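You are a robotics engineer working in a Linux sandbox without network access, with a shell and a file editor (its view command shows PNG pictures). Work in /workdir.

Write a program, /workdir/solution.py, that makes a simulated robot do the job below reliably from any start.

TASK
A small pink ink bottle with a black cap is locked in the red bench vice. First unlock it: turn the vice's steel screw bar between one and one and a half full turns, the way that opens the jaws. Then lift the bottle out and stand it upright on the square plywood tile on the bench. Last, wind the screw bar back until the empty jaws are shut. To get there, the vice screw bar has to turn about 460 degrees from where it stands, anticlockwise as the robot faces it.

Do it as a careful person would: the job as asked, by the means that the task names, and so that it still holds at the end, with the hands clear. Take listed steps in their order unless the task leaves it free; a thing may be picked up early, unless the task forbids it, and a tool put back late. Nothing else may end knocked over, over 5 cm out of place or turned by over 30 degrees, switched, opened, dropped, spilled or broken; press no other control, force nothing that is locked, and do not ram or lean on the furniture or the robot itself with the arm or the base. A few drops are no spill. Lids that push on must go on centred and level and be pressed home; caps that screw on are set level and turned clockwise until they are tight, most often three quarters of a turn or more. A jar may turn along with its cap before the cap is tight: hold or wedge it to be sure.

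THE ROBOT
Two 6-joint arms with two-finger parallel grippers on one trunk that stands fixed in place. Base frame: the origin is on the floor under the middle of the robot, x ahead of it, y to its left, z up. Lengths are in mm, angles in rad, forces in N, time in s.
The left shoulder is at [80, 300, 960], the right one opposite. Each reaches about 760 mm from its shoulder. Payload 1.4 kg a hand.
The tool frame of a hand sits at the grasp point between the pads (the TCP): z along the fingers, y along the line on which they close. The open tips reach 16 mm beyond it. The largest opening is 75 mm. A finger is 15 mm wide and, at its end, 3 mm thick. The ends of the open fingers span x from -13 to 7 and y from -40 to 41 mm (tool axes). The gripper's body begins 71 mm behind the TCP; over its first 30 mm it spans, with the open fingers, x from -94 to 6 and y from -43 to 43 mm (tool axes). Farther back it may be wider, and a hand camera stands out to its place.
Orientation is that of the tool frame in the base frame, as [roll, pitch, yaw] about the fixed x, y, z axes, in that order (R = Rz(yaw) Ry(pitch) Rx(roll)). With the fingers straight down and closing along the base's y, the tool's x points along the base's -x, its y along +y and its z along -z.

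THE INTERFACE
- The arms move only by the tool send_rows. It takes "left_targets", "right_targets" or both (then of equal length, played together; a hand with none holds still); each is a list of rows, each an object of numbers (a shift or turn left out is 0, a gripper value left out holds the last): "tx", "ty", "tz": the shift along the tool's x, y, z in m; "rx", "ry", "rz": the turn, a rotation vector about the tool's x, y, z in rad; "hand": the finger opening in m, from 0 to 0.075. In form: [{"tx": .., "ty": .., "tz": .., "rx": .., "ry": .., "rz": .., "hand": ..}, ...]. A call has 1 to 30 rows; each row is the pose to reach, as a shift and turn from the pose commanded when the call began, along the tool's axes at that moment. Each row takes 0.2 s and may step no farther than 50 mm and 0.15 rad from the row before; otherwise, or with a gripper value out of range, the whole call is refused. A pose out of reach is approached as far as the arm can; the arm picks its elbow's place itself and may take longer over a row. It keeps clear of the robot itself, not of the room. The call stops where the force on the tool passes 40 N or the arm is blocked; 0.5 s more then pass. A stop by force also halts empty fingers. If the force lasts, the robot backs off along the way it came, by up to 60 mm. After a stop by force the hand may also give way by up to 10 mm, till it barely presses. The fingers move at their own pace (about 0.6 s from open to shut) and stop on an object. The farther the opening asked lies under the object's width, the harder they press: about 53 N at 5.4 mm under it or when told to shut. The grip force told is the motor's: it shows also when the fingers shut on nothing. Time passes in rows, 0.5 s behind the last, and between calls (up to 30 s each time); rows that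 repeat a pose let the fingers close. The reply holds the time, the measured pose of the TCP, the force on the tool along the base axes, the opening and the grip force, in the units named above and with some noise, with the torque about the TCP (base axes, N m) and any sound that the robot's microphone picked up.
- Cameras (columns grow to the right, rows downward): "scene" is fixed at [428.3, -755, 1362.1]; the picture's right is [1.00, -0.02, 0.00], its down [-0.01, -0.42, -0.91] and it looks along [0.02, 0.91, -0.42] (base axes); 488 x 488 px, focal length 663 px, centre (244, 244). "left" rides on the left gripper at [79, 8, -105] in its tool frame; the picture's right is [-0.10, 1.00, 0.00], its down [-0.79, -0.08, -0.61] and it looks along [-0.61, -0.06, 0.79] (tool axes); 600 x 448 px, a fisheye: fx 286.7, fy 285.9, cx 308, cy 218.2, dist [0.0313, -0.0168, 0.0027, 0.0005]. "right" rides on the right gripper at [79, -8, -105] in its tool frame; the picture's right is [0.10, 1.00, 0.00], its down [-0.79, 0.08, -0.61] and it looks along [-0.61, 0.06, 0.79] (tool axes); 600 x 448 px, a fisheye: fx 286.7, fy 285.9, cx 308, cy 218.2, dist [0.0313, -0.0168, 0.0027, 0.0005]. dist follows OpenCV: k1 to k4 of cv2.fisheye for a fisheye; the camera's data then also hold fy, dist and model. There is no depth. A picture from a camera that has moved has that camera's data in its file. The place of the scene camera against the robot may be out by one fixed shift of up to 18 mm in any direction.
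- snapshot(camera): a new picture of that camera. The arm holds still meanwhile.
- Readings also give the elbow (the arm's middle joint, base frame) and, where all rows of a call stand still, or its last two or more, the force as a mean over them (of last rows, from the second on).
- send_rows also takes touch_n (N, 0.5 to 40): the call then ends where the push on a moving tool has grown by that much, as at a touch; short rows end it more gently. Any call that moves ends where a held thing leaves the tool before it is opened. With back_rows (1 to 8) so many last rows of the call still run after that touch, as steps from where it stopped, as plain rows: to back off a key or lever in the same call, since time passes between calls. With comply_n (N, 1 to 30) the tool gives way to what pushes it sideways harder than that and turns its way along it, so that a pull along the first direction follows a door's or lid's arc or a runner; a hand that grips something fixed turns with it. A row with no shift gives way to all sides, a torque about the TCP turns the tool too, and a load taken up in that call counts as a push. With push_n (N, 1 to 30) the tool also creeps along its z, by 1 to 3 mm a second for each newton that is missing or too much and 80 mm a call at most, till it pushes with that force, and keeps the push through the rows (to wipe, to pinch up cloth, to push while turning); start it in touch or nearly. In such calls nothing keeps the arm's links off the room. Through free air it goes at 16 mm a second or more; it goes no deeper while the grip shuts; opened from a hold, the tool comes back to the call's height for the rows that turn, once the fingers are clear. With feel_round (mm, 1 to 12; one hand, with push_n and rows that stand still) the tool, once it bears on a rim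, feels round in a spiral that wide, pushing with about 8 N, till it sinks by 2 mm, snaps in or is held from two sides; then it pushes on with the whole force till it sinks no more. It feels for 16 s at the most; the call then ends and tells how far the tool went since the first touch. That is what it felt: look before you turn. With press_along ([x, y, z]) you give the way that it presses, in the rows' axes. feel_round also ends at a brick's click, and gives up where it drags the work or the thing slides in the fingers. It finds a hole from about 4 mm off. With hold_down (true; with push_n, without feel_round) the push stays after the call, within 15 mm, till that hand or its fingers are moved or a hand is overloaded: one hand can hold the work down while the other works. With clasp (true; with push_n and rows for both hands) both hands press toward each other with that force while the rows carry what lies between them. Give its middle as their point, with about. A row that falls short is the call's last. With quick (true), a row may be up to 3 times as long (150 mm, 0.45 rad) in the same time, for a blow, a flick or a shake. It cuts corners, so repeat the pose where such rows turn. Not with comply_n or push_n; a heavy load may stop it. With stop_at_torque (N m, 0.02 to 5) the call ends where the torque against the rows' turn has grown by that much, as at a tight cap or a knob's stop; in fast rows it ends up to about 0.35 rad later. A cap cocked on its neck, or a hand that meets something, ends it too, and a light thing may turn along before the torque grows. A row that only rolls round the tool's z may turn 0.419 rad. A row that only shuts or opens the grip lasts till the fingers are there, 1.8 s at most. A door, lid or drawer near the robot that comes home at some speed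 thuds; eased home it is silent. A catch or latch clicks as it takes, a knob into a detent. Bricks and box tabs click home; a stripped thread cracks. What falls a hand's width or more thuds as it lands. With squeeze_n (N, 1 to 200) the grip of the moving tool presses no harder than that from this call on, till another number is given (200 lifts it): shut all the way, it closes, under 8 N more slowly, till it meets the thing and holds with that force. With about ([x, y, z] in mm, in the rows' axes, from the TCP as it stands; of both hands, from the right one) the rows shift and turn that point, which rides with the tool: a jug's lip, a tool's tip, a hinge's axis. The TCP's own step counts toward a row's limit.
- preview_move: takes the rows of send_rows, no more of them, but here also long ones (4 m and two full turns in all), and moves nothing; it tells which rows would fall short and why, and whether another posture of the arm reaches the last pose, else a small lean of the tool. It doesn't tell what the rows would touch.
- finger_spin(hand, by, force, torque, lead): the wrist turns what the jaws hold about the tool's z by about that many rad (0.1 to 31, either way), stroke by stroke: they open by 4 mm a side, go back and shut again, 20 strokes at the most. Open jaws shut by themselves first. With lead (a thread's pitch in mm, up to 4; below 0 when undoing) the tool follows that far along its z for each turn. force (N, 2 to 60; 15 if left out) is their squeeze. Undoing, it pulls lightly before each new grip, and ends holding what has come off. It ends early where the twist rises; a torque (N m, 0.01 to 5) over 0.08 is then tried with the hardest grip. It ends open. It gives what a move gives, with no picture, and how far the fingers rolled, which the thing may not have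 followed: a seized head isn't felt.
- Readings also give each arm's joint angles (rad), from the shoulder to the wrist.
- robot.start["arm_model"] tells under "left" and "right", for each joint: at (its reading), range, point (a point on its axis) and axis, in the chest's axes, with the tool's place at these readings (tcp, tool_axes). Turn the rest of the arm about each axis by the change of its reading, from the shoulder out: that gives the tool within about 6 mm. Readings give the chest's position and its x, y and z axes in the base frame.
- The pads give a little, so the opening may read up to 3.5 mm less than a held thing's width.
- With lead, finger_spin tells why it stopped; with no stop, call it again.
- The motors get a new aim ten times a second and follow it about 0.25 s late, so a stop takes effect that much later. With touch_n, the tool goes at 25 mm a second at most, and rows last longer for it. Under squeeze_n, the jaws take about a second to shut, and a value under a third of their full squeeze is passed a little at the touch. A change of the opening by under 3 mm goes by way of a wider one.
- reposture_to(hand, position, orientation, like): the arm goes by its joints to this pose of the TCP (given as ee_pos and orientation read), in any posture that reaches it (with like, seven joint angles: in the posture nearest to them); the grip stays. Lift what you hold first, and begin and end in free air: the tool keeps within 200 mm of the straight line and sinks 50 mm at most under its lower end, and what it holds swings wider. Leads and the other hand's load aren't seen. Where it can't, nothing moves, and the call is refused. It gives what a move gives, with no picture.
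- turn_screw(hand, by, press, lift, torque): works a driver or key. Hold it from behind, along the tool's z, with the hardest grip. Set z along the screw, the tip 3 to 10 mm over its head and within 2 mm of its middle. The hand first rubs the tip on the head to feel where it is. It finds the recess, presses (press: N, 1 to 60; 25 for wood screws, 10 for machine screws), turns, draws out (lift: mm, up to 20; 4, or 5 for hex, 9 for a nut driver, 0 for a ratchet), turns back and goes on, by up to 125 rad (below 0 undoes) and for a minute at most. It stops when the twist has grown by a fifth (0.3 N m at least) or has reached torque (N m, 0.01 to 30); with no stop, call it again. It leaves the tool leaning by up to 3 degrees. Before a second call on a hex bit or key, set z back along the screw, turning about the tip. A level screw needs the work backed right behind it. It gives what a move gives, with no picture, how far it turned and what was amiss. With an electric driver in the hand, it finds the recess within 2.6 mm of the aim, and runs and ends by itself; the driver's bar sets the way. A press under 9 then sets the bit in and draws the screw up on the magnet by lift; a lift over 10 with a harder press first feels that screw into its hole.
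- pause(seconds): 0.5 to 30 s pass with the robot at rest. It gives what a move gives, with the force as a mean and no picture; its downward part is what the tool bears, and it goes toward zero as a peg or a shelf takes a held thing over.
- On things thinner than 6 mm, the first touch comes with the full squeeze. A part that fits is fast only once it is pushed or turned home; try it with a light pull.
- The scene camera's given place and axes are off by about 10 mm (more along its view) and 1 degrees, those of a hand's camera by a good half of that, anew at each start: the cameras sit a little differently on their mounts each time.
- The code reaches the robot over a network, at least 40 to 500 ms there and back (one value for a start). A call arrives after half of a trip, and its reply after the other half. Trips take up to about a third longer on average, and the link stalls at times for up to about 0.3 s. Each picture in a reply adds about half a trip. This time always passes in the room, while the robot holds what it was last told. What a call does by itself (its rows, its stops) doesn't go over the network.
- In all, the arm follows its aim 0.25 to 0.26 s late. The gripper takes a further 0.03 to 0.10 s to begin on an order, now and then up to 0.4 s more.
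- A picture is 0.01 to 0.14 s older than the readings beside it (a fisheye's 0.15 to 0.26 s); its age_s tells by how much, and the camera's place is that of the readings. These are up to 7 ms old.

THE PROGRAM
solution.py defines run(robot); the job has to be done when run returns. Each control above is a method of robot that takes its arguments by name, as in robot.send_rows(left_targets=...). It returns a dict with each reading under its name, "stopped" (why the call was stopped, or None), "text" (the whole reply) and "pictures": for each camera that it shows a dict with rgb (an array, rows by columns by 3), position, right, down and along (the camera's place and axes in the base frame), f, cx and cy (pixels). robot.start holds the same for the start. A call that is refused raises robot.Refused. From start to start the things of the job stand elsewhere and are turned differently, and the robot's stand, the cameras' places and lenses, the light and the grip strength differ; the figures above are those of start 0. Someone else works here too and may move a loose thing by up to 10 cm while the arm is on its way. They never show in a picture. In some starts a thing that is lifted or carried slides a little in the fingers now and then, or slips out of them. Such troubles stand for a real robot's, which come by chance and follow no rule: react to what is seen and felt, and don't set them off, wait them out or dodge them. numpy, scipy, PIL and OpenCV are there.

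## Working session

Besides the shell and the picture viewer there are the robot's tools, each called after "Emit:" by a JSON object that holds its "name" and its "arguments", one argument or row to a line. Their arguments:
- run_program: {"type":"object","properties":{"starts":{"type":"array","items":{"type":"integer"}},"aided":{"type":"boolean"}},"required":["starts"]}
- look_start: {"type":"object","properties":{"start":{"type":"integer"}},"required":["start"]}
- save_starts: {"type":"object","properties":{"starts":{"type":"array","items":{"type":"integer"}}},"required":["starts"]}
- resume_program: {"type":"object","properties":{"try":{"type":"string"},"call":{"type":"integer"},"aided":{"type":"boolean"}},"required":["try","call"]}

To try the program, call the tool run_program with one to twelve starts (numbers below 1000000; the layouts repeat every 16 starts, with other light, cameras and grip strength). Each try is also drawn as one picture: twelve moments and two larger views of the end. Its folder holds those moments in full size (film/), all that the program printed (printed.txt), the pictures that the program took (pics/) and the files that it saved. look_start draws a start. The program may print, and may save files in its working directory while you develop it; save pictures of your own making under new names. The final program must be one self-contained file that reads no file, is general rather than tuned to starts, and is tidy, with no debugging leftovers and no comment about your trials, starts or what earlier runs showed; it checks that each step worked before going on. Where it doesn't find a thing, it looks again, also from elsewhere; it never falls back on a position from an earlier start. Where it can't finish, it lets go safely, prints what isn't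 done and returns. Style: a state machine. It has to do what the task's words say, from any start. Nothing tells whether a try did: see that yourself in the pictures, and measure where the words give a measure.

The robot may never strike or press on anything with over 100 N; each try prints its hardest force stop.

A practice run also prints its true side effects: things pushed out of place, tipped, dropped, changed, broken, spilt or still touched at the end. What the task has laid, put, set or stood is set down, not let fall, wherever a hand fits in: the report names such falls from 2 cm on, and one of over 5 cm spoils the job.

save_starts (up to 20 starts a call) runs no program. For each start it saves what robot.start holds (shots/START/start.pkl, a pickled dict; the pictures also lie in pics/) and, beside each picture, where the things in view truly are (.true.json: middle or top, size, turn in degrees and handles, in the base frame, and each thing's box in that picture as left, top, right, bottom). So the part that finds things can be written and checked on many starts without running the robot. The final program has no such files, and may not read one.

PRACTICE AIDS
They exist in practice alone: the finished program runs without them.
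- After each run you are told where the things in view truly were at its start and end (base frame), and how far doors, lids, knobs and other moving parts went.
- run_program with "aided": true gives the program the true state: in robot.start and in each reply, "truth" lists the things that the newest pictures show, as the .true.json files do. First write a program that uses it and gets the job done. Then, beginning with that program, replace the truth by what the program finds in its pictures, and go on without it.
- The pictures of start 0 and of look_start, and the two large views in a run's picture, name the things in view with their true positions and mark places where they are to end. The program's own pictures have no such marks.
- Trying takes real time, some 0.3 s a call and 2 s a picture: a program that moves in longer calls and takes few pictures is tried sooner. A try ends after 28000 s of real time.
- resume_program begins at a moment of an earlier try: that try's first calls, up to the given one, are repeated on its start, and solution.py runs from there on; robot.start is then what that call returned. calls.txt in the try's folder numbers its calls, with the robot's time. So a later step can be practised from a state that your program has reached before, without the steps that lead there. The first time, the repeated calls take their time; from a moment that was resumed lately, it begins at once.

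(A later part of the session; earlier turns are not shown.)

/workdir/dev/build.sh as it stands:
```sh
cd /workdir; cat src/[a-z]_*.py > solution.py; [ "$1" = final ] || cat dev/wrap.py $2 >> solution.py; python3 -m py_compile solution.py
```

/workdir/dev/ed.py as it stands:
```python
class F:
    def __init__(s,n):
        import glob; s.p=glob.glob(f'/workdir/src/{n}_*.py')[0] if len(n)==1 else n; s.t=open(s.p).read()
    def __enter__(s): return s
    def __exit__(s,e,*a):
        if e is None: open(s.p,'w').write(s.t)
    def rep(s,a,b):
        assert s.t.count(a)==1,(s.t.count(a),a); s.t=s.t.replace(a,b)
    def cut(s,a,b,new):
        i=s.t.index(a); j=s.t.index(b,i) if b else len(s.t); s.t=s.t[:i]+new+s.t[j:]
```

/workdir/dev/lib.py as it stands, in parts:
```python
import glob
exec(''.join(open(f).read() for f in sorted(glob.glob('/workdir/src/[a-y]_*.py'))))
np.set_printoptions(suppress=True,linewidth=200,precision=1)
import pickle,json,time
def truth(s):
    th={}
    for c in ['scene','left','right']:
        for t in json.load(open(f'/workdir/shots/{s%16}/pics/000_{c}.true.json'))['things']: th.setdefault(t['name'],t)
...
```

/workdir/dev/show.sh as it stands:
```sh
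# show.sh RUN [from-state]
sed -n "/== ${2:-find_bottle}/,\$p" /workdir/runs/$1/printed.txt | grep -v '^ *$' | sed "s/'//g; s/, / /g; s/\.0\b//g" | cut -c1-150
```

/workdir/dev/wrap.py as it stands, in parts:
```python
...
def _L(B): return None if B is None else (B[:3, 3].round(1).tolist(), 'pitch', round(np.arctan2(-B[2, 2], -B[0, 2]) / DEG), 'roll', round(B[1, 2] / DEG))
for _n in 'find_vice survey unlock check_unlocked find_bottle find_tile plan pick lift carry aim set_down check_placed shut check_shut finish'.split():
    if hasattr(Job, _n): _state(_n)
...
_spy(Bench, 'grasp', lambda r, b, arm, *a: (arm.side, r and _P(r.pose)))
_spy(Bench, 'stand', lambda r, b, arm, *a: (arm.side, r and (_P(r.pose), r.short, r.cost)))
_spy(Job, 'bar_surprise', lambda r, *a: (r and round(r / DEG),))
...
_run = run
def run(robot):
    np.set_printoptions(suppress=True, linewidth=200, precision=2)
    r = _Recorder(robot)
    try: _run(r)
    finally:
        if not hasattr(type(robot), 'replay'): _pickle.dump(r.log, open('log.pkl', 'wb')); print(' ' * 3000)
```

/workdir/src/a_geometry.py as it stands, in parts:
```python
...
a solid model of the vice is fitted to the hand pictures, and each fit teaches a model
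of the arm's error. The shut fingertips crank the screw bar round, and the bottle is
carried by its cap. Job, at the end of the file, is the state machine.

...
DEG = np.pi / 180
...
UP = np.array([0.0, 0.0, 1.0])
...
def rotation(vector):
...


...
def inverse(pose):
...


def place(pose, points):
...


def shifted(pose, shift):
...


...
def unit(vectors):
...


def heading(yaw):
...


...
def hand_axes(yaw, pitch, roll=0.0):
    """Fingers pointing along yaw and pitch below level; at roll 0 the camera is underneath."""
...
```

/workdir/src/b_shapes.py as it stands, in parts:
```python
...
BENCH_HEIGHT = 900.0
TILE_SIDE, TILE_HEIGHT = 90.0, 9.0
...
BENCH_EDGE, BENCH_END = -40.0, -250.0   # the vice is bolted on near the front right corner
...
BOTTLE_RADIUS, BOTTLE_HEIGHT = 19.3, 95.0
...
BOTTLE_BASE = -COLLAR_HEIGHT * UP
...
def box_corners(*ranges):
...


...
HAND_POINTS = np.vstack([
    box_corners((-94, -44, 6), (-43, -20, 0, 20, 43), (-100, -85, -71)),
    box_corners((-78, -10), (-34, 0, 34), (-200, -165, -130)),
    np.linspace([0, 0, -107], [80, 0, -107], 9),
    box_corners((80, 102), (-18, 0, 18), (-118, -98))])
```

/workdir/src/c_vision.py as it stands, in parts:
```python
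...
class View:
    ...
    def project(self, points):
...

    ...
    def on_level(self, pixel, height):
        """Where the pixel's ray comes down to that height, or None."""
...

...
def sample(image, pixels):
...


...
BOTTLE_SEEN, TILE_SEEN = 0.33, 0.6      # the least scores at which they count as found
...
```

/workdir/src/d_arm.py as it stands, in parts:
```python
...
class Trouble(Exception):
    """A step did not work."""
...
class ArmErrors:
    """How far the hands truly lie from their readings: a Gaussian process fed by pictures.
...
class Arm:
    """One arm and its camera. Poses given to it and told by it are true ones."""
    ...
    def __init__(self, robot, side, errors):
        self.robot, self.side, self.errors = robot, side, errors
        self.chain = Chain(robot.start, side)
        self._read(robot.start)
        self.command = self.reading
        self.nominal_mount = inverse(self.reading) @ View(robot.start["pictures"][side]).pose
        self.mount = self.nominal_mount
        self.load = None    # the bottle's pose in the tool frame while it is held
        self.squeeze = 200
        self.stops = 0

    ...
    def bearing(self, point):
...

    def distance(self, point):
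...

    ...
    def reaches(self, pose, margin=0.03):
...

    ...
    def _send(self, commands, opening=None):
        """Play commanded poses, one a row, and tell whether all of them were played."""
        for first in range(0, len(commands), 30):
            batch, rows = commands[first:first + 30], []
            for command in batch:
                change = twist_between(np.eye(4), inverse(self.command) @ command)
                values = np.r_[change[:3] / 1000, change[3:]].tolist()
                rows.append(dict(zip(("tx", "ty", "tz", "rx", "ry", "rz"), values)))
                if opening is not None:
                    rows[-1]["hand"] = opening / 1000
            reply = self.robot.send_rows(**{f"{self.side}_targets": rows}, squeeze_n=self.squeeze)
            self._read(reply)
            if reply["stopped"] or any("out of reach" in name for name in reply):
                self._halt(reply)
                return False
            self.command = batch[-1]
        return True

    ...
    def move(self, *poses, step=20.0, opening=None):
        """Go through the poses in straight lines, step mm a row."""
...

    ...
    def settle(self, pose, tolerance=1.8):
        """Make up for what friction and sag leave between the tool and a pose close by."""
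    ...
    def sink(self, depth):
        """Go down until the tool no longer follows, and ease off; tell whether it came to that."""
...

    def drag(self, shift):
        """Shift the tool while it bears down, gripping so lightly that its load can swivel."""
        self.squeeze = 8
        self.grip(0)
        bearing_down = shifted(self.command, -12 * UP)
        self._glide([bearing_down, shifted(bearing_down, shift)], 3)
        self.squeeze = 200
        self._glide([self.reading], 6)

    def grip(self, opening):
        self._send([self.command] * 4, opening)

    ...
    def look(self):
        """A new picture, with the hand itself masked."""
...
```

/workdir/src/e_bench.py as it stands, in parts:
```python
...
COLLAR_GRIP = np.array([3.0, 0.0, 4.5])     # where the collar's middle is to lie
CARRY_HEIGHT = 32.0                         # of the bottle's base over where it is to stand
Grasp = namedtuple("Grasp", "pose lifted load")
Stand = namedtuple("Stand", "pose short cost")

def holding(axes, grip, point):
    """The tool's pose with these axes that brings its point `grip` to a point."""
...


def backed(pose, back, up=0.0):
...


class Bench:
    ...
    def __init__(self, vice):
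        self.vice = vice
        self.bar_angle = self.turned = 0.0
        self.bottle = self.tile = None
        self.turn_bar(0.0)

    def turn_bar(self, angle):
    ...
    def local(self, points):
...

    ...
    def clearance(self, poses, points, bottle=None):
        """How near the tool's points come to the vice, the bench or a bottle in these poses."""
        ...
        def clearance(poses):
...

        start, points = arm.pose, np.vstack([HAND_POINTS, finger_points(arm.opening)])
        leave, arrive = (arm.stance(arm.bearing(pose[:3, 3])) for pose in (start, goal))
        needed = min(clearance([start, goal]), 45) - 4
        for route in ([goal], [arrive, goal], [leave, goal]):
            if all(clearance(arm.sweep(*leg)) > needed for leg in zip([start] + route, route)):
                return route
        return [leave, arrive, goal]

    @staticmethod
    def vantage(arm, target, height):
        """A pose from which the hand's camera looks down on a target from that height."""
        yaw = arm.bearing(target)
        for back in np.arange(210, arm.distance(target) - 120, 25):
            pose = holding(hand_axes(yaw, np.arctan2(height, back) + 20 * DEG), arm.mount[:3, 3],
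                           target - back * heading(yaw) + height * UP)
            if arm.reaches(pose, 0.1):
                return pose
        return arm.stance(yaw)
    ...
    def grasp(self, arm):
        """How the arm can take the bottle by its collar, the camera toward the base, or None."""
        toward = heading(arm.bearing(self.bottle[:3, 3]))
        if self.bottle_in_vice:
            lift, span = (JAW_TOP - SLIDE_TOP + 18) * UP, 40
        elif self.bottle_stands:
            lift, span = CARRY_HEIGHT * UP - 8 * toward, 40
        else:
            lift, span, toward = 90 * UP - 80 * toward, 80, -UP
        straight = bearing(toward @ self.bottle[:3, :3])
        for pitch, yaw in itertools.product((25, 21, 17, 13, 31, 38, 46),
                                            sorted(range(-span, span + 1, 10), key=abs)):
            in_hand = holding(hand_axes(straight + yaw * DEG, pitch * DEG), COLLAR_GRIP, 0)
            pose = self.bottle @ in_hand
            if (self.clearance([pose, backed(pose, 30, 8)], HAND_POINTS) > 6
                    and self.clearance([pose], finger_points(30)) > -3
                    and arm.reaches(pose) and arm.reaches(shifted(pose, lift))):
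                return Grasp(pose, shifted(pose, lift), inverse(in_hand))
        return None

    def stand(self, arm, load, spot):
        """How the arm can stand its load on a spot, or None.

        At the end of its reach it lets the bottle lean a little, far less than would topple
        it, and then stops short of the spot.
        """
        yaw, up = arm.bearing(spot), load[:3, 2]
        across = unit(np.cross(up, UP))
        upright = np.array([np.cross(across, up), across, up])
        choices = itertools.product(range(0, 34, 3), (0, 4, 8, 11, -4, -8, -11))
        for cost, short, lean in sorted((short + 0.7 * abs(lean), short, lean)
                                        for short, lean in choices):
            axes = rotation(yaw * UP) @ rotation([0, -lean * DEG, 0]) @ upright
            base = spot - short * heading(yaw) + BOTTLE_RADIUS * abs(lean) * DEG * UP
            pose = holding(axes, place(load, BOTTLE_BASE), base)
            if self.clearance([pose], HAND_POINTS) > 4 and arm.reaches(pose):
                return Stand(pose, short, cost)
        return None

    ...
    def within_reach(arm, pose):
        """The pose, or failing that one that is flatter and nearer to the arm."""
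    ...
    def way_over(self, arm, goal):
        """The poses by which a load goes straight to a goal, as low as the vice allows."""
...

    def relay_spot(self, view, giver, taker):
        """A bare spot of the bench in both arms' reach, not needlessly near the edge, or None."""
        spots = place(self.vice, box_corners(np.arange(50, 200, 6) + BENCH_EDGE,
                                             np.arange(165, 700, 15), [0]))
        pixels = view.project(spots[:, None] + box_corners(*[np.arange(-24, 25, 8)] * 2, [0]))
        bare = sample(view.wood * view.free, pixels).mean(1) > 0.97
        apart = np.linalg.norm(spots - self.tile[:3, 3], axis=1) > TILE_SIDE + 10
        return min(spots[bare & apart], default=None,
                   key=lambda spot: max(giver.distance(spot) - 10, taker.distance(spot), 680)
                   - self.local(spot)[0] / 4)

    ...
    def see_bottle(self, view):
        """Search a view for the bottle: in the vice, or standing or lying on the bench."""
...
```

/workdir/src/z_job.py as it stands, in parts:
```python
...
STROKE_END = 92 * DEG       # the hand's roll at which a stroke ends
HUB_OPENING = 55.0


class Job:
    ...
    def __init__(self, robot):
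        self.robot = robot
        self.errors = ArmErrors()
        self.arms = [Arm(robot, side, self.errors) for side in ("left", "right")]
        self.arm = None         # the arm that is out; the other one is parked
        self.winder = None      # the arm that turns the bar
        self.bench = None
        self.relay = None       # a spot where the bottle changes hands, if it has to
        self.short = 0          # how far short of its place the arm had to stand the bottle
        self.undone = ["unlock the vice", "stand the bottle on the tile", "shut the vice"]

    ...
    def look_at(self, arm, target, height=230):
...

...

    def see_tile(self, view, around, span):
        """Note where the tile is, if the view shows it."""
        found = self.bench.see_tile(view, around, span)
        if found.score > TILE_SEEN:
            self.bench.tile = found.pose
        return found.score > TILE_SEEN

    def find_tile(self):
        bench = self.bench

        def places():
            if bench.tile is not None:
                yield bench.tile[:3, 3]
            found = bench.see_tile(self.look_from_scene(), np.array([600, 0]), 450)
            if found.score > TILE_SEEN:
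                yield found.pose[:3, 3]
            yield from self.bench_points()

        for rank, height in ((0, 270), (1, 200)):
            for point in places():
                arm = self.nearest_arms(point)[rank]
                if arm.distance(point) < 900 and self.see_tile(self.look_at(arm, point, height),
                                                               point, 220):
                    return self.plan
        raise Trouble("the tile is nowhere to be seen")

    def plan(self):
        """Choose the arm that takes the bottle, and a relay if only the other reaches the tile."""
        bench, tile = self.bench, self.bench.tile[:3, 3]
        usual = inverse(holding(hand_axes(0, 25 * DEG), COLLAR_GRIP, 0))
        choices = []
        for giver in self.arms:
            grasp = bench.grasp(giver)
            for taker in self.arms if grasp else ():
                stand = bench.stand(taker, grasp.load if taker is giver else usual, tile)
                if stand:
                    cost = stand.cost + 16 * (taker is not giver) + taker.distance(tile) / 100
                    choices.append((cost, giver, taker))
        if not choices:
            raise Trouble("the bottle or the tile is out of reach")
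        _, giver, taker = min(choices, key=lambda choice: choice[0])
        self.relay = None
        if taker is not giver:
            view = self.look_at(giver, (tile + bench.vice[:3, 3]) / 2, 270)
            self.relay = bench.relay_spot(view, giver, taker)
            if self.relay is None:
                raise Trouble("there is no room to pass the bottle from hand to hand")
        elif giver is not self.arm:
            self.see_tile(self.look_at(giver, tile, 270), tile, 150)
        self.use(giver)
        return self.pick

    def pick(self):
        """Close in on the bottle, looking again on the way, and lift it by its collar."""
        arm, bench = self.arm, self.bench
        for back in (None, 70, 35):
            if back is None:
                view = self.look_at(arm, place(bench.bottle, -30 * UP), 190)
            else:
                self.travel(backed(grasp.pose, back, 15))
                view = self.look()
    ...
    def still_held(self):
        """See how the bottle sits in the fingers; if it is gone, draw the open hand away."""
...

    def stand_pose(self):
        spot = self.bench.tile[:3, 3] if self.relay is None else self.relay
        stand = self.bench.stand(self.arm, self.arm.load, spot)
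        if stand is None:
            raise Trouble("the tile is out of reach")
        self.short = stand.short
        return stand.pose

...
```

```bash
cd /workdir/dev; export OMP_NUM_THREADS=1; cat > l2.py <<'E'
from lib import *
for s in range(16):
    V,th=truth(s)
    t=[v for k,v in th.items() if 'tile' in k][0]
    c=np.array(t['centre'])
    print(s,'vice',V[:2,3],round(bearing(V[:3,0])/DEG),'tile',c,'local',place(inverse(V),c)[:2],'dL',round(np.hypot(c[0]-80,c[1]-300)),'dR',round(np.hypot(c[0]-80,c[1]+300)), [k for k in th][:8] if s<2 else '')
E
python3 l2.py; sh show.sh 009_start24 | head -120
```

```text
0 vice [ 572.5 -300. ] 0 tile [609. 163. 904.] local [ 36.5 463. ] dL 546 dR 703 ['vice screw bar', 'settled ink bottle', 'plywood tile', 'vice jaw', 'new ball bearing']
1 vice [651.8  86.8] 45 tile [619. 448. 904.] local [232.2 278.6] dL 559 dR 922 ['vice screw bar', 'settled ink bottle', 'plywood tile', 'new ball bearing', 'vice jaw']
2 vice [ 622.5 -300. ] 0 tile [732. -83. 904.] local [109.5 217. ] dL 756 dR 687 
3 vice [ 622.5 -300. ] 0 tile [657.   8. 904.] local [ 34.5 308. ] dL 647 dR 654 
4 vice [651.8 156.8] 45 tile [491. 364. 904.] local [ 32.8 260.2] dL 416 dR 781 
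5 vice [ 722.5 -200. ] 0 tile [821. 152. 904.] local [ 98.5 352. ] dL 756 dR 868 
6 vice [651.8  15.8] 45 tile [670. 242. 904.] local [172.8 147.1] dL 593 dR 801 
7 vice [687.8 192.8] 45 tile [494. 456. 904.] local [ 49.1 323.1] dL 442 dR 862 
8 vice [ 622.5 -300. ] 0 tile [781.  16. 904.] local [158.5 316. ] dL 756 dR 769 
9 vice [ 572.5 -300. ] 0 tile [ 706. -117.  904.] local [133.5 183. ] dL 752 dR 652 
10 vice [ 672.5 -350. ] 0 tile [699.  25. 904.] local [ 26.5 375. ] dL 677 dR 699 
11 vice [ 672.5 -150. ] 0 tile [695. 258. 904.] local [ 22.5 408. ] dL 616 dR 830 
12 vice [ 572.5 -300. ] 0 tile [683. 147. 904.] local [110.5 447. ] dL 622 dR 751 
13 vice [ 572.5 -300. ] 0 tile [775. -22. 904.] local [202.5 278. ] dL 766 dR 749 
14 vice [ 572.5 -300. ] 0 tile [641. -68. 904.] local [ 68.5 232. ] dL 671 dR 607 
15 vice [581.8  86.8] 45 tile [547. 359. 904.] local [167.9 217.1] dL 471 dR 808 
== find_bottle t 81.3 cpu 5 (turned 458) right
  [53r] (bottle [595 -300 1010] 0) (d tile [781 16 904] 0)
      fit_vice 340 0.82 gap 46.6 [ 0.4 -2.7  0.5  0.1  0.1  0.5]
      see_bottle 0.59 ([599.2 -318.4 1030.6] yaw 0 pitch -90)
== find_tile t 83.2 cpu 6 (turned 458) right
  [55s] (bottle [595 -300 1010] 0) (d tile [781 16 904] 0)
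      fit_vice 483 0.94 gap 46.8 [-7.4 -9.8 -9.2  0.7  0.   0.4]
      find_tile 0.98 [782.   2. 909.]
  [57l] (bottle [595 -300 1010] 0) (d tile [781 16 904] 0)
      fit_vice 433 0.86 gap 46.6 [ 3.5 16.6 -1.   3.  -0.2 -0.9]
      find_tile 1 [778.   0. 909.]
== plan t 89.7 cpu 7 (turned 458) left
      grasp left None
      grasp right ([596.3 -318.3 1035.2] yaw -2 pitch 25)
      stand left (([749.1 12.7 983.5] yaw -23 pitch 14) 15 22.7)
      stand right None
  [60r] (bottle [595 -300 1010] 0) (d tile [781 16 904] 0)
      fit_vice 341 0.84 gap 46.7 [ 0.3 -0.8  0.2 -0.2  0.1 -0.1]
== pick t 98.1 cpu 10 (turned 458) right
  [62r] (bottle [595 -300 1010] 0) (d tile [781 16 904] 0)
      fit_vice 313 0.83 gap 46.6 [ 0.7 -1.3  0.7  0.1  0.1  0.2]
      see_bottle 0.63 ([599.1 -318.2 1031.1] yaw 0 pitch -90)
      grasp right ([596.3 -318.1 1035.7] yaw -2 pitch 25)
  [64r] (bottle [595 -300 1010] 0) (d tile [781 16 904] 0)
      fit_vice 232 0.78 gap 46.6 [-0.4 -0.5 -0.  -0.   0.1  0.4]
      fit_vice 233 0.78 gap 46.6 [-0.4 -0.5 -0.  -0.   0.1  0.4]
      grasp right ([596.3 -318.1 1035.7] yaw -2 pitch 25)
  [66r] (bottle [595 -300 1010] 0) (d tile [781 16 904] 0)
      fit_vice 141 0.63 gap 46.6 [-0.4 -0.2 -0.6 -0.2  0.1  0.2]
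      fit_vice 139 0.62 gap 46.6 [-0.4 -0.2 -0.7 -0.2  0.1  0.2]
      grasp right ([596.3 -318.1 1035.7] yaw -2 pitch 25)
      settle [ 0.1 -0.6 -0.6 -0.   0.1 -0.2] z 1055.7
      settle [0.6 0.5 0.2 0.2 0.1 0.3] z 1035.9
      grip 19.3 ([598.5 -318 1037] yaw -2 pitch 24.5)
      settle [-0.6 -0.4 -0.8  0.   0.6 -0. ] z 1115.7
== carry t 119.2 cpu 11 (turned 458) right
  [76r] (bottle [593 -301 1087] 1) (d tile [781 16 904] 0)
      still_held 19.3 ([6 -0 2.4] pitch 27 roll 0)
      stand right (([671.6 10.6 975.6] yaw 27 pitch 23.3) 0 2.8)
== set_down t 125.2 cpu 11 (turned 458) right
  [78r] (bottle [642 9 973] 1) (d tile [781 16 904] 0)
      fit_vice 0 0 gap 46.6 [0. 0. 0. 0. 0. 0.]
      fit_vice 0 0 gap 46.6 [0. 0. 0. 0. 0. 0.]
  [79r] (bottle [642 9 973] 1) (d tile [781 16 904] 0)
      still_held 19.3 ([6.2 -0 2.8] pitch 26 roll 0)
      stand right (([671.2 10.5 976] yaw 27 pitch 22) 0 2.8)
      settle [-1.5 -0.9 -6.1 -0.6  1.  -0.2] z 981.9
      sink True ([675.3 12.6 981.9] yaw 27 pitch 18.9) base [683.2  16.8 907.6]
== check_placed t 143.1 cpu 12 (turned 458) right
  [93r] (bottle [679 30 948] 0) (d tile [781 16 904] 0)
      fit_vice 213 0.9 gap 46.6 [-1.7  3.3 -4.1 -0.7 -0.2 -0.4]
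      see_bottle 0.53 ([682.9 15.3 969] yaw -67 pitch -89.3)
      find_tile 1.06 [788.  -1. 909.]
== plan t 147.6 cpu 13 (turned 458) right
      grasp left ([680.4 16.4 973.6] yaw -24 pitch 25.5)
      stand left (([750.5 14.5 983.5] yaw -22 pitch 14) 24 31.7)
      stand right None
      grasp right ([680.2 13.8 973.4] yaw 27 pitch 21)
      stand left (([750.5 14.5 983.5] yaw -22 pitch 14) 24 31.7)
      stand right None
  [96l] (bottle [679 30 948] 0) (d tile [781 16 904] 0)
      fit_vice 443 0.87 gap 46.6 [ 2.5  6.1 -3.8 -0.5 -0.1 -0.6]
      find_tile 0.59 [782.   4. 909.]
== pick t 159 cpu 17 (turned 458) left
  [98l] (bottle [679 30 948] 0) (d tile [781 16 904] 0)
      fit_vice 440 0.92 gap 46.6 [ 3.6  3.6 -1.8 -0.1  0.1 -0.5]
      see_bottle 0.66 ([680.3 12.9 967.4] yaw -158 pitch -89.8)
      grasp left ([677.8 14 972] yaw -25 pitch 24.8)
  [100l] (bottle [679 30 948] 0) (d tile [781 16 904] 0)
      fit_vice 331 0.89 gap 46.6 [-0.6 -1.3 -3.5 -0.7  0.5 -0.2]
      see_bottle 0.63 ([677.7 13.9 967.4] yaw 151 pitch -89.3)
      grasp left ([675.1 15.1 972] yaw -25 pitch 24.3)
  [102l] (bottle [679 30 948] 0) (d tile [781 16 904] 0)
      fit_vice 278 0.91 gap 46.5 [ 3.6  1.   0.7  0.2  0.3 -0.4]
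      see_bottle 0.62 ([677.7 14 967.8] yaw 161 pitch -89.6)
      grasp left ([675.1 15.1 972.4] yaw -25 pitch 24.6)
      settle [-0.1  0.6 -2.3  0.1  0.4  0.3] z 990.4
      settle [ 0.2 -0.5  0.6  0.2 -0.  -0.2] z 973
      grip 19.8 ([675.5 14.5 973] yaw -25 pitch 24.6)
      settle [-0.1 -0.5  1.7  0.1  0.1 -0. ] z 1006.1
== carry t 182.3 cpu 19 (turned 458) left
  [113l] (bottle [671 33 980] 0) (d tile [781 16 904] 0)
      still_held 19.8 ([2.9 0.1 -0.7] pitch 29 roll 1)
      stand left None
Stopped: the tile is out of reach. Not done: stand the bottle on the tile; shut the vice.
      sink True ([674.3 16 973.5] yaw -25 pitch 19.6) base [683.3  11.4 904.1]
```

View /workdir/start0/pics/000_scene.png

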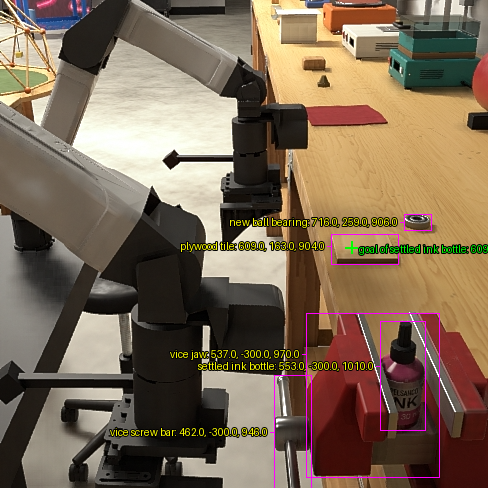

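```bash
cd /workdir/dev; export OMP_NUM_THREADS=1; sh show.sh 009_start21 plan | grep -v fit_vice | head -70; cat > l3.py <<'E'
from lib import *
L=pickle.load(open('/workdir/runs/009_start21/log.pkl','rb'))
class R: start=L[0][2]
arm=Arm(R,'left',ArmErrors())
for z in (968,977,983,1000,1030):
  row=[]
  for p in (0,5,9,13,17,21,25,28,31,35,38,46):
    d=800
    while not arm.reaches(holding(hand_axes(0,p*DEG),COLLAR_GRIP,np.array([80+d,300,z]))): d-=2
    row.append((p,d))
  print(z,row)
print(arm.chain.low,arm.chain.high,arm.chain.foot)
E
python3 l3.py
```

```text
== plan t 80.5 cpu 7 (turned 458) left
      grasp left None
      grasp right ([684.8 -242.1 1035.8] yaw 5 pitch 25)
      stand left (([780.5 119.5 983.5] yaw -14 pitch 14) 9 16.7)
      stand right None
  [58r] (bottle [695 -200 1010] 0) (d tile [821 152 904] 0)
== pick t 88.5 cpu 9 (turned 458) right
  [60r] (bottle [695 -200 1010] 0) (d tile [821 152 904] 0)
      see_bottle 0.64 ([688 -241.5 1031.5] yaw 0 pitch -90)
      grasp right ([685.2 -241.8 1036.2] yaw 5 pitch 25)
  [62r] (bottle [695 -200 1010] 0) (d tile [821 152 904] 0)
      grasp right ([685.2 -241.8 1036.2] yaw 5 pitch 25)
  [64r] (bottle [695 -200 1010] 0) (d tile [821 152 904] 0)
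      grasp right ([685.2 -241.8 1036.2] yaw 5 pitch 25)
      settle [ 0.8 -0.8 -0.4  0.1 -0.1  0.1] z 1056.3
      settle [ 0.1  0.3 -1.9  0.   0.  -0.1] z 1034.2
      grip 19.4 ([686.2 -242.7 1035.8] yaw 5 pitch 24.7)
      settle [-3.3  0.1 -2.5 -0.1  0.5  0. ] z 1114.4
== carry t 105.8 cpu 10 (turned 458) right
  [73r] (bottle [690 -202 1089] 1) (d tile [821 152 904] 0)
      still_held 19.4 ([4.4 0.3 -1.2] pitch 27 roll -1)
      stand right (([702.5 5.2 974.3] yaw 25 pitch 16.2) 9 16.7)
== set_down t 111.1 cpu 11 (turned 458) right
  [75r] (bottle [688 28 977] 8) (d tile [821 152 904] 0)
  [76r] (bottle [688 28 977] 8) (d tile [821 152 904] 0)
      still_held 19.4 ([4.8 0.2 -1.6] pitch 27 roll 0)
      stand right (([702.9 5.4 974.7] yaw 25 pitch 15.5) 9 16.7)
      settle [-1.7  0.4  9.3 -0.1  0.2  0. ] z 996
      sink True ([702 6.9 977.7] yaw 26 pitch 10.3) base [716.8  14.4 908. ]
== check_placed t 128.9 cpu 12 (turned 458) right
  [91r] (bottle [737 59 948] 0) (d tile [821 152 904] 0)
      see_bottle 0.56 ([725.5 19.6 967.7] yaw -18 pitch -89.8)
      find_tile 0.79 [803. 117. 909.]
== plan t 133.7 cpu 13 (turned 458) right
      grasp left ([722.6 20.8 972.1] yaw -23 pitch 21.2)
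      stand left (([784.2 121.3 983] yaw -14 pitch 13) 6 11.6)
      stand right None
      grasp right None
  [94l] (bottle [737 59 948] 0) (d tile [821 152 904] 0)
      find_tile 1.15 [806. 113. 909.]
== pick t 142.3 cpu 15 (turned 458) left
  [96l] (bottle [737 59 948] 0) (d tile [821 152 904] 0)
      see_bottle 0.62 ([729.8 16.6 965] yaw -20 pitch -89.8)
      grasp left ([727 17.8 969.4] yaw -23 pitch 21.2)
  [98l] (bottle [737 59 948] 0) (d tile [821 152 904] 0)
      see_bottle 0.64 ([723.6 18.6 966.8] yaw 124 pitch -89.4)
      grasp left ([721 19.7 971.4] yaw -23 pitch 24.5)
  [100l] (bottle [737 59 948] 0) (d tile [821 152 904] 0)
      see_bottle 0.64 ([723.6 18.6 966.9] yaw 127 pitch -89.4)
      grasp left ([721 19.7 971.5] yaw -23 pitch 24.5)
      settle [-0.5 -0.8  0.5  0.1 -0.1 -0.1] z 992.3
      settle [-0.1  0.1  0.2  0.1  0.1  0.2] z 971.7
      grip 19.8 ([722 18.7 973.5] yaw -23 pitch 24.4)
      settle [ 0.2  0.3 -1.6 -0.1  0.1 -0. ] z 1001.9
== carry t 162.4 cpu 17 (turned 458) left
  [110l] (bottle [727 64 973] 0) (d tile [821 152 904] 0)
      still_held 19.8 ([2.4 0.1 5.2] pitch 26 roll 0)
      stand left (([777.7 119.7 983.1] yaw -14 pitch 15.4) 12 19.7)
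== set_down t 165.4 cpu 18 (turned 458) left
  [112l] (bottle [768 161 975] 6) (d tile [821 152 904] 0)
  [113l] (bottle [768 161 975] 6) (d tile [821 152 904] 0)
      still_held 19.8 ([2.5 0.2 4.7] pitch 27 roll 0)
      find_tile 0.7 [798. 118. 909.]
      stand left (([775.4 120.3 983.1] yaw -14 pitch 15.8) 15 22.7)
      settle [ 1.2 -0.5  0.2  0.  -0.3 -0. ] z 995.4
      sink True ([778.2 118.3 982.3] yaw -14 pitch 10.9) base [800.5 113.5 913.6]
== check_placed t 179.8 cpu 19 (turned 458) left
  [125l] (bottle [814 154 956] 0) (d tile [821 152 904] 0)
      see_bottle 0.59 ([809.3 115.2 973.6] yaw -18 pitch -89.7)
      find_tile 0.82 [809. 118. 909.]
968 [(0, 754), (5, 746), (9, 738), (13, 728), (17, 718), (21, 704), (25, 690), (28, 680), (31, 668), (35, 650), (38, 638), (46, 600)]
977 [(0, 752), (5, 744), (9, 736), (13, 726), (17, 714), (21, 702), (25, 688), (28, 676), (31, 664), (35, 646), (38, 634), (46, 596)]
983 [(0, 752), (5, 744), (9, 734), (13, 724), (17, 714), (21, 700), (25, 686), (28, 674), (31, 662), (35, 644), (38, 630), (46, 592)]
1000 [(0, 750), (5, 740), (9, 730), (13, 720), (17, 708), (21, 694), (25, 680), (28, 668), (31, 654), (35, 636), (38, 622), (46, 584)]
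1030 [(0, 744), (5, 732), (9, 722), (13, 710), (17, 698), (21, 682), (25, 666), (28, 654), (31, 640), (35, 622), (38, 606), (46, 566)]
[-2.6 -1.5  0.4 -1.5  0.  -2.1] [3.  2.1 3.1 1.5 3.1 2.1] [ 60. 300.   0.]
```

```bash
cd /workdir/dev; export OMP_NUM_THREADS=1; mkdir -p bak; cp -r ../src bak/src_010; cat > e1.py <<'E'
from ed import F
with F('a') as f:
    f.rep('''of the arm's error. The shut fingertips crank the screw bar round, and the bottle is
carried by its cap. Job, at the end of the file, is the state machine.''','''of the arm's error. A hand grips the screw bar at its hub and turns it with the wrist,
half a turn at a time. The bottle is carried by the collar of its cap, and changes
hands on the bench where one arm can't reach both the vice and the tile.
Job, at the end of the file, is the state machine.''')
with F('d') as f:
    f.rep("        self.squeeze = 200\n        self.stops","        self.stops")
    f.rep(', squeeze_n=self.squeeze)',')')
    f.cut('    def drag(','    def grip(','')
with F('e') as f:
    f.rep('Stand = namedtuple("Stand", "pose short cost")','Stand = namedtuple("Stand", "pose short")')
    f.rep('''        self.bottle = self.tile = None
''','''        self.bottle = self.tile = None
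        self.bare_spots = []
''')
    f.rep('''        for pitch, yaw in itertools.product((25, 21, 17, 13, 31, 38, 46),
                                            sorted(range(-span, span + 1, 10), key=abs)):
''','''        best = 30 if arm.distance(self.tile[:3, 3]) > 745 else 22   # steeper, it reaches farther
        pitches = sorted((13, 17, 20, 23, 26, 29, 37, 46), key=lambda pitch: abs(pitch - best))
        for pitch, yaw in itertools.product(pitches, sorted(range(-span, span + 1, 10), key=abs)):
''')
    f.cut('    def stand(','    @staticmethod\n    def within_reach','''    def stand(self, arm, load, spot, most_short):
        """How the arm can stand its load on a spot, or None.

        It aims a little short, since it gives way forward as it bears down. At the end of
        its reach it stays shorter still, and lets the bottle lean less than would topple it.
        """
        yaw, up = arm.bearing(spot), load[:3, 2]
        across = unit(np.cross(up, UP))
        upright = np.array([np.cross(across, up), across, up])
        choices = itertools.product(range(4, most_short + 1, 3), np.arange(-17.5, 18, 2.5))
        for short, lean in sorted(choices, key=lambda each: np.hypot(each[0] - 2, each[1])):
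            axes = rotation(yaw * UP) @ rotation([0, -lean * DEG, 0]) @ upright
            base = spot - short * heading(yaw) + BOTTLE_RADIUS * abs(lean) * DEG * UP
            pose = holding(axes, place(load, BOTTLE_BASE), base)
            if self.clearance([pose], HAND_POINTS) > 4 and arm.reaches(pose):
                return Stand(pose, short)
        return None

''')
    f.cut('    def relay_spot(','    def see_tile(','''    def spare_spots(self, giver, taker):
        """Where the bottle can wait for a new grip: in both arms' reach, else nearest to one."""
        def awkwardness(spot):
            reach = max(giver.distance(spot) - 15, taker.distance(spot), 670)
            return reach - self.local(spot)[0] / 4

        spots = [spot for spot in self.bare_spots
                 if np.linalg.norm(spot - self.tile[:3, 3]) > TILE_SIDE + 10]
        return [min(spots, key=key) for key in (awkwardness, giver.distance) if spots]

    def see_bare_spots(self, view):
        spots = place(self.vice, box_corners(np.arange(54, 200, 6) + BENCH_EDGE,
                                             np.arange(165, 700, 15), [0]))
        pixels = view.project(spots[:, None] + box_corners(*[np.arange(-24, 25, 8)] * 2, [0]))
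        self.bare_spots = spots[sample(view.wood * view.free, pixels).mean(1) > 0.97]

''')
with F('z') as f:
    f.rep('''        self.relay = None       # a spot where the bottle changes hands, if it has to
        self.short = 0          # how far short of its place the arm had to stand the bottle
''','''        self.taker = None       # the arm that is to stand the bottle on the tile
        self.allowance = 0      # how far from the tile's middle it may do so
''')
    f.rep('''                if arm.distance(point) < 900 and self.see_tile(self.look_at(arm, point, height),
                                                               point, 220):
                    return self.plan
''','''                if arm.distance(point) < 900 and self.see_tile(self.look_at(arm, point, height),
                                                               point, 220):
                    return self.plan
''')
    f.cut('    def plan(','    def pick(','''    def plan(self):
        """Choose the arm that lifts the bottle and the one that stands it on the tile."""
        bench, tile = self.bench, self.bench.tile[:3, 3]
        load = inverse(holding(hand_axes(0, 29 * DEG), COLLAR_GRIP, 0))
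        givers, choices = [arm for arm in self.arms if bench.grasp(arm)], []
        for taker in self.arms:
            stand = bench.stand(taker, load, tile, MOST_OFF)
            for giver in givers if stand else ():
                cost = max(stand.short, 13) + 8 * (taker is not giver) + taker.distance(tile) / 100
                choices.append((cost, giver, taker, stand.short))
        if not choices:
            raise Trouble("the bottle or the tile is out of reach")
        _, giver, self.taker, short = min(choices, key=lambda choice: choice[0])
        self.allowance = min(max(short + 12, 22, self.allowance + 3), MOST_OFF)
        view = self.look_at(giver, tile - 70 * heading(giver.bearing(tile)), 290)
        self.see_tile(view, tile, 150)
        bench.see_bare_spots(view)
        if giver is not self.taker and not bench.spare_spots(giver, self.taker):
            raise Trouble("there is no room to pass the bottle from hand to hand")
        return self.pick

''')
    f.rep("HUB_OPENING = 55.0\n","HUB_OPENING = 55.0\nMOST_OFF = 34               # the farthest from the tile's middle that the bottle is stood\n")
    f.cut('    def stand_pose(','\n\ndef run(','''    def choose_stand(self):
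        """The pose that stands the bottle on the tile, or else where it can be gripped anew."""
        arm, bench = self.arm, self.bench
        spots = [(bench.tile[:3, 3], self.allowance)] if arm is self.taker else []
        for spot, short in spots + [(spot, 16) for spot in bench.spare_spots(arm, self.taker)]:
            stand = bench.stand(arm, arm.load, spot, short)
            if stand:
                return stand.pose
        raise Trouble("there is no place in reach to stand the bottle")

    def hover(self):
        """Bring the bottle to just before its place; tell whether it got there."""
        goal = self.choose_stand()
        goal = shifted(goal, CARRY_HEIGHT * UP - 30 * heading(bearing(goal[:3, 2])))
        return self.arm.move(*self.bench.way_over(self.arm, goal), step=25)

    def carry(self):
        arm = self.arm
        if not self.still_held():
            return self.find_bottle
        if self.hover():
            return self.check_tile if arm is self.taker else self.set_down
        arm.move(self.bench.within_reach(arm, shifted(arm.pose, 30 * UP)))
        self.look()
        return self.carry

    def check_tile(self):
        """See whether the tile still lies before the hand; if not, look from higher up."""
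        arm, bench, tile = self.arm, self.bench, self.bench.tile[:3, 3]
        found = bench.see_tile(self.look(), tile, 130)
        if arm.opening < 4 or (found.score > TILE_SEEN
                               and np.linalg.norm(found.pose[:3, 3] - tile) < 16):
            return self.set_down
        for _ in range(2):
            arm.move(bench.within_reach(arm, backed(arm.pose, 60, 70)))
            if self.see_tile(self.look(), tile, 130):
                return self.set_down if self.hover() else self.carry
        self.allowance = 0
        return self.set_down if self.hover() else self.carry

    def set_down(self):
        arm, bench = self.arm, self.bench
        if not self.still_held():
            return self.find_bottle
        above = bench.within_reach(arm, shifted(self.choose_stand(), 18 * UP))
        if np.linalg.norm(above[:3, 3] - arm.pose[:3, 3]) > 70:
            return self.set_down if self.hover() else self.carry
        arm.move(above, step=8)
        arm.settle(above, 2.5)
        if not arm.sink(40):
            return self.carry
        bench.bottle = arm.pose @ arm.load
        arm.grip(45)
        arm.load = None
        arm.move(backed(arm.pose, 60, 15), step=12)
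        return self.check_placed

    def check_placed(self):
        bench = self.bench
        view = self.look_at(self.arm, np.r_[bench.bottle[:2, 3], BENCH_HEIGHT + 20])
        found = bench.see_bottle(view)
        if found.score < BOTTLE_SEEN:
            return self.find_bottle
        bench.bottle = found.pose
        if not self.see_tile(view, bench.tile[:3, 3], 150):
            return self.find_tile
        foot = view.on_level(view.project(place(bench.bottle, BOTTLE_BASE)), bench.tile[2, 3])
        off = np.abs(place(inverse(bench.tile), foot)).max()
        if not bench.bottle_stands or off > self.allowance + 2:
            return self.plan
        self.allowance = MOST_OFF
        self.undone = [step for step in self.undone if step == "shut the vice"]
        return self.shut if self.undone else None
''')
with F('wrap.py') as f:
    f.rep("carry aim set_down","carry check_tile set_down")
    f.rep("r.short, r.cost)","r.short)")
E
python3 e1.py; cd ..; sh dev/build.sh
```

```text
(no output)
```

Emit:
{"name": "run_program", "arguments": {
  "starts": [24,22,0,13],
  "aided": true
}}

```text
start 24: the program ran to its end; ended at 510 s after 293 calls; force stops 3, the hardest at 47 N; side effects: none; picture: runs/011_start24/film.png
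truly, at the start (base frame, mm): vice screw bar middle [512.0, -300.0, 946.0], turned to 2340.0 degrees (shut 0.0, open 200.0); settled ink bottle middle [603.0, -300.0, 1010.0], turned 0.0 degrees; plywood tile middle [781.0, 16.0, 904.0], turned 91.0 degrees; damp filament spool middle [140.0, -856.0, 932.0], turned -180.0 degrees; new filament spool middle [440.0, -826.0, 932.0], turned -180.0 degrees
truly, at the end (base frame, mm): vice screw bar middle [551.0, -300.0, 946.0], turned to -0.0 degrees (shut 0.0, open 200.0); settled ink bottle middle [767.0, 26.0, 956.0], turned 32.0 degrees; plywood tile middle [781.0, 16.0, 904.0], turned 91.0 degrees; vice jaw middle [626.0, -300.0, 970.0], slid to -0.0 (shut 0.0, open 80.0)
truly, parts that move: vice screw bar turns from 0 (shut) to 200 (open) degrees: 2340 at the start, -0 to 2798.7 on the way, -0 at the end; vice jaw slides from 0 (shut) to 80 (open) mm: 39 at the start, -0 to 46.6 on the way, -0 at the end

start 22: the program ran to its end; ended at 469 s after 300 calls; force stops 0; side effects: none; picture: runs/011_start22/film.png
truly, at the start (base frame, mm): vice screw bar middle [574.0, -62.0, 946.0], turned to 2340.0 degrees (shut 0.0, open 200.0); settled ink bottle middle [638.0, 2.0, 1010.0], turned 45.0 degrees; plywood tile middle [670.0, 242.0, 904.0], turned -153.0 degrees; new ball bearing middle [486.0, 385.0, 906.0], turned -45.0 degrees; vice jaw middle [627.0, -9.0, 970.0], slid to 39.0 (shut 0.0, open 80.0)
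truly, at the end (base frame, mm): vice screw bar middle [602.0, -35.0, 946.0], turned to -0.0 degrees (shut 0.0, open 200.0); settled ink bottle middle [664.0, 241.0, 956.0], turned 70.0 degrees; plywood tile middle [670.0, 242.0, 904.0], turned -153.0 degrees; new ball bearing middle [486.0, 385.0, 906.0], turned -45.0 degrees
truly, parts that move: vice screw bar turns from 0 (shut) to 200 (open) degrees: 2340 at the start, -0 to 2802.2 on the way, -0 at the end; vice jaw slides from 0 (shut) to 80 (open) mm: 39 at the start, -0 to 46.7 on the way, 0 at the end

start 0: the program ran to its end; ended at 657 s after 375 calls; force stops 0; side effects: none; picture: runs/011_start0/film.png
truly, at the start (base frame, mm): vice screw bar middle [462.0, -300.0, 946.0], turned to 2340.0 degrees (shut 0.0, open 200.0); settled ink bottle middle [553.0, -300.0, 1010.0], turned 0.0 degrees; plywood tile middle [609.0, 163.0, 904.0], turned 88.0 degrees; vice jaw middle [537.0, -300.0, 970.0], slid to 39.0 (shut 0.0, open 80.0); new ball bearing middle [716.0, 259.0, 906.0], turned -90.0 degrees
truly, at the end (base frame, mm): vice screw bar middle [501.0, -300.0, 946.0], turned to -0.0 degrees (shut 0.0, open 200.0); settled ink bottle middle [595.0, 114.0, 956.0], turned 25.0 degrees; plywood tile middle [595.0, 115.0, 904.0], turned 96.0 degrees; vice jaw middle [576.0, -300.0, 970.0], slid to -0.0 (shut 0.0, open 80.0)
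truly, parts that move: vice screw bar turns from 0 (shut) to 200 (open) degrees: 2340 at the start, -0 to 2797.8 on the way, -0 at the end; vice jaw slides from 0 (shut) to 80 (open) mm: 39 at the start, -0 to 46.6 on the way, -0 at the end; air compressor drain valve turns from 0 (shut) to 90 (open) degrees: -0 at the start, -0 to -0 on the way, -0 at the end

start 13: the program ran to its end; ended at 403 s after 260 calls; force stops 2, the hardest at 52 N; side effects: none; picture: runs/011_start13/film.png
truly, at the start (base frame, mm): vice screw bar middle [462.0, -300.0, 946.0], turned to 2340.0 degrees (shut 0.0, open 200.0); settled ink bottle middle [553.0, -300.0, 1010.0], turned 0.0 degrees; plywood tile middle [775.0, -22.0, 904.0], turned -132.0 degrees; vice jaw middle [537.0, -300.0, 970.0], slid to 39.0 (shut 0.0, open 80.0); new ball bearing middle [761.0, 130.0, 906.0], turned -90.0 degrees
truly, at the end (base frame, mm): vice screw bar middle [501.0, -300.0, 946.0], turned to -0.0 degrees (shut 0.0, open 200.0); settled ink bottle middle [761.0, -28.0, 956.0], turned 21.0 degrees; plywood tile middle [775.0, -22.0, 904.0], turned -132.0 degrees; vice jaw middle [576.0, -300.0, 970.0], slid to -0.0 (shut 0.0, open 80.0)
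truly, parts that move: vice screw bar turns from 0 (shut) to 200 (open) degrees: 2340 at the start, -0 to 2796.5 on the way, -0 at the end; vice jaw slides from 0 (shut) to 80 (open) mm: 39 at the start, 0 to 46.6 on the way, -0 at the end
```

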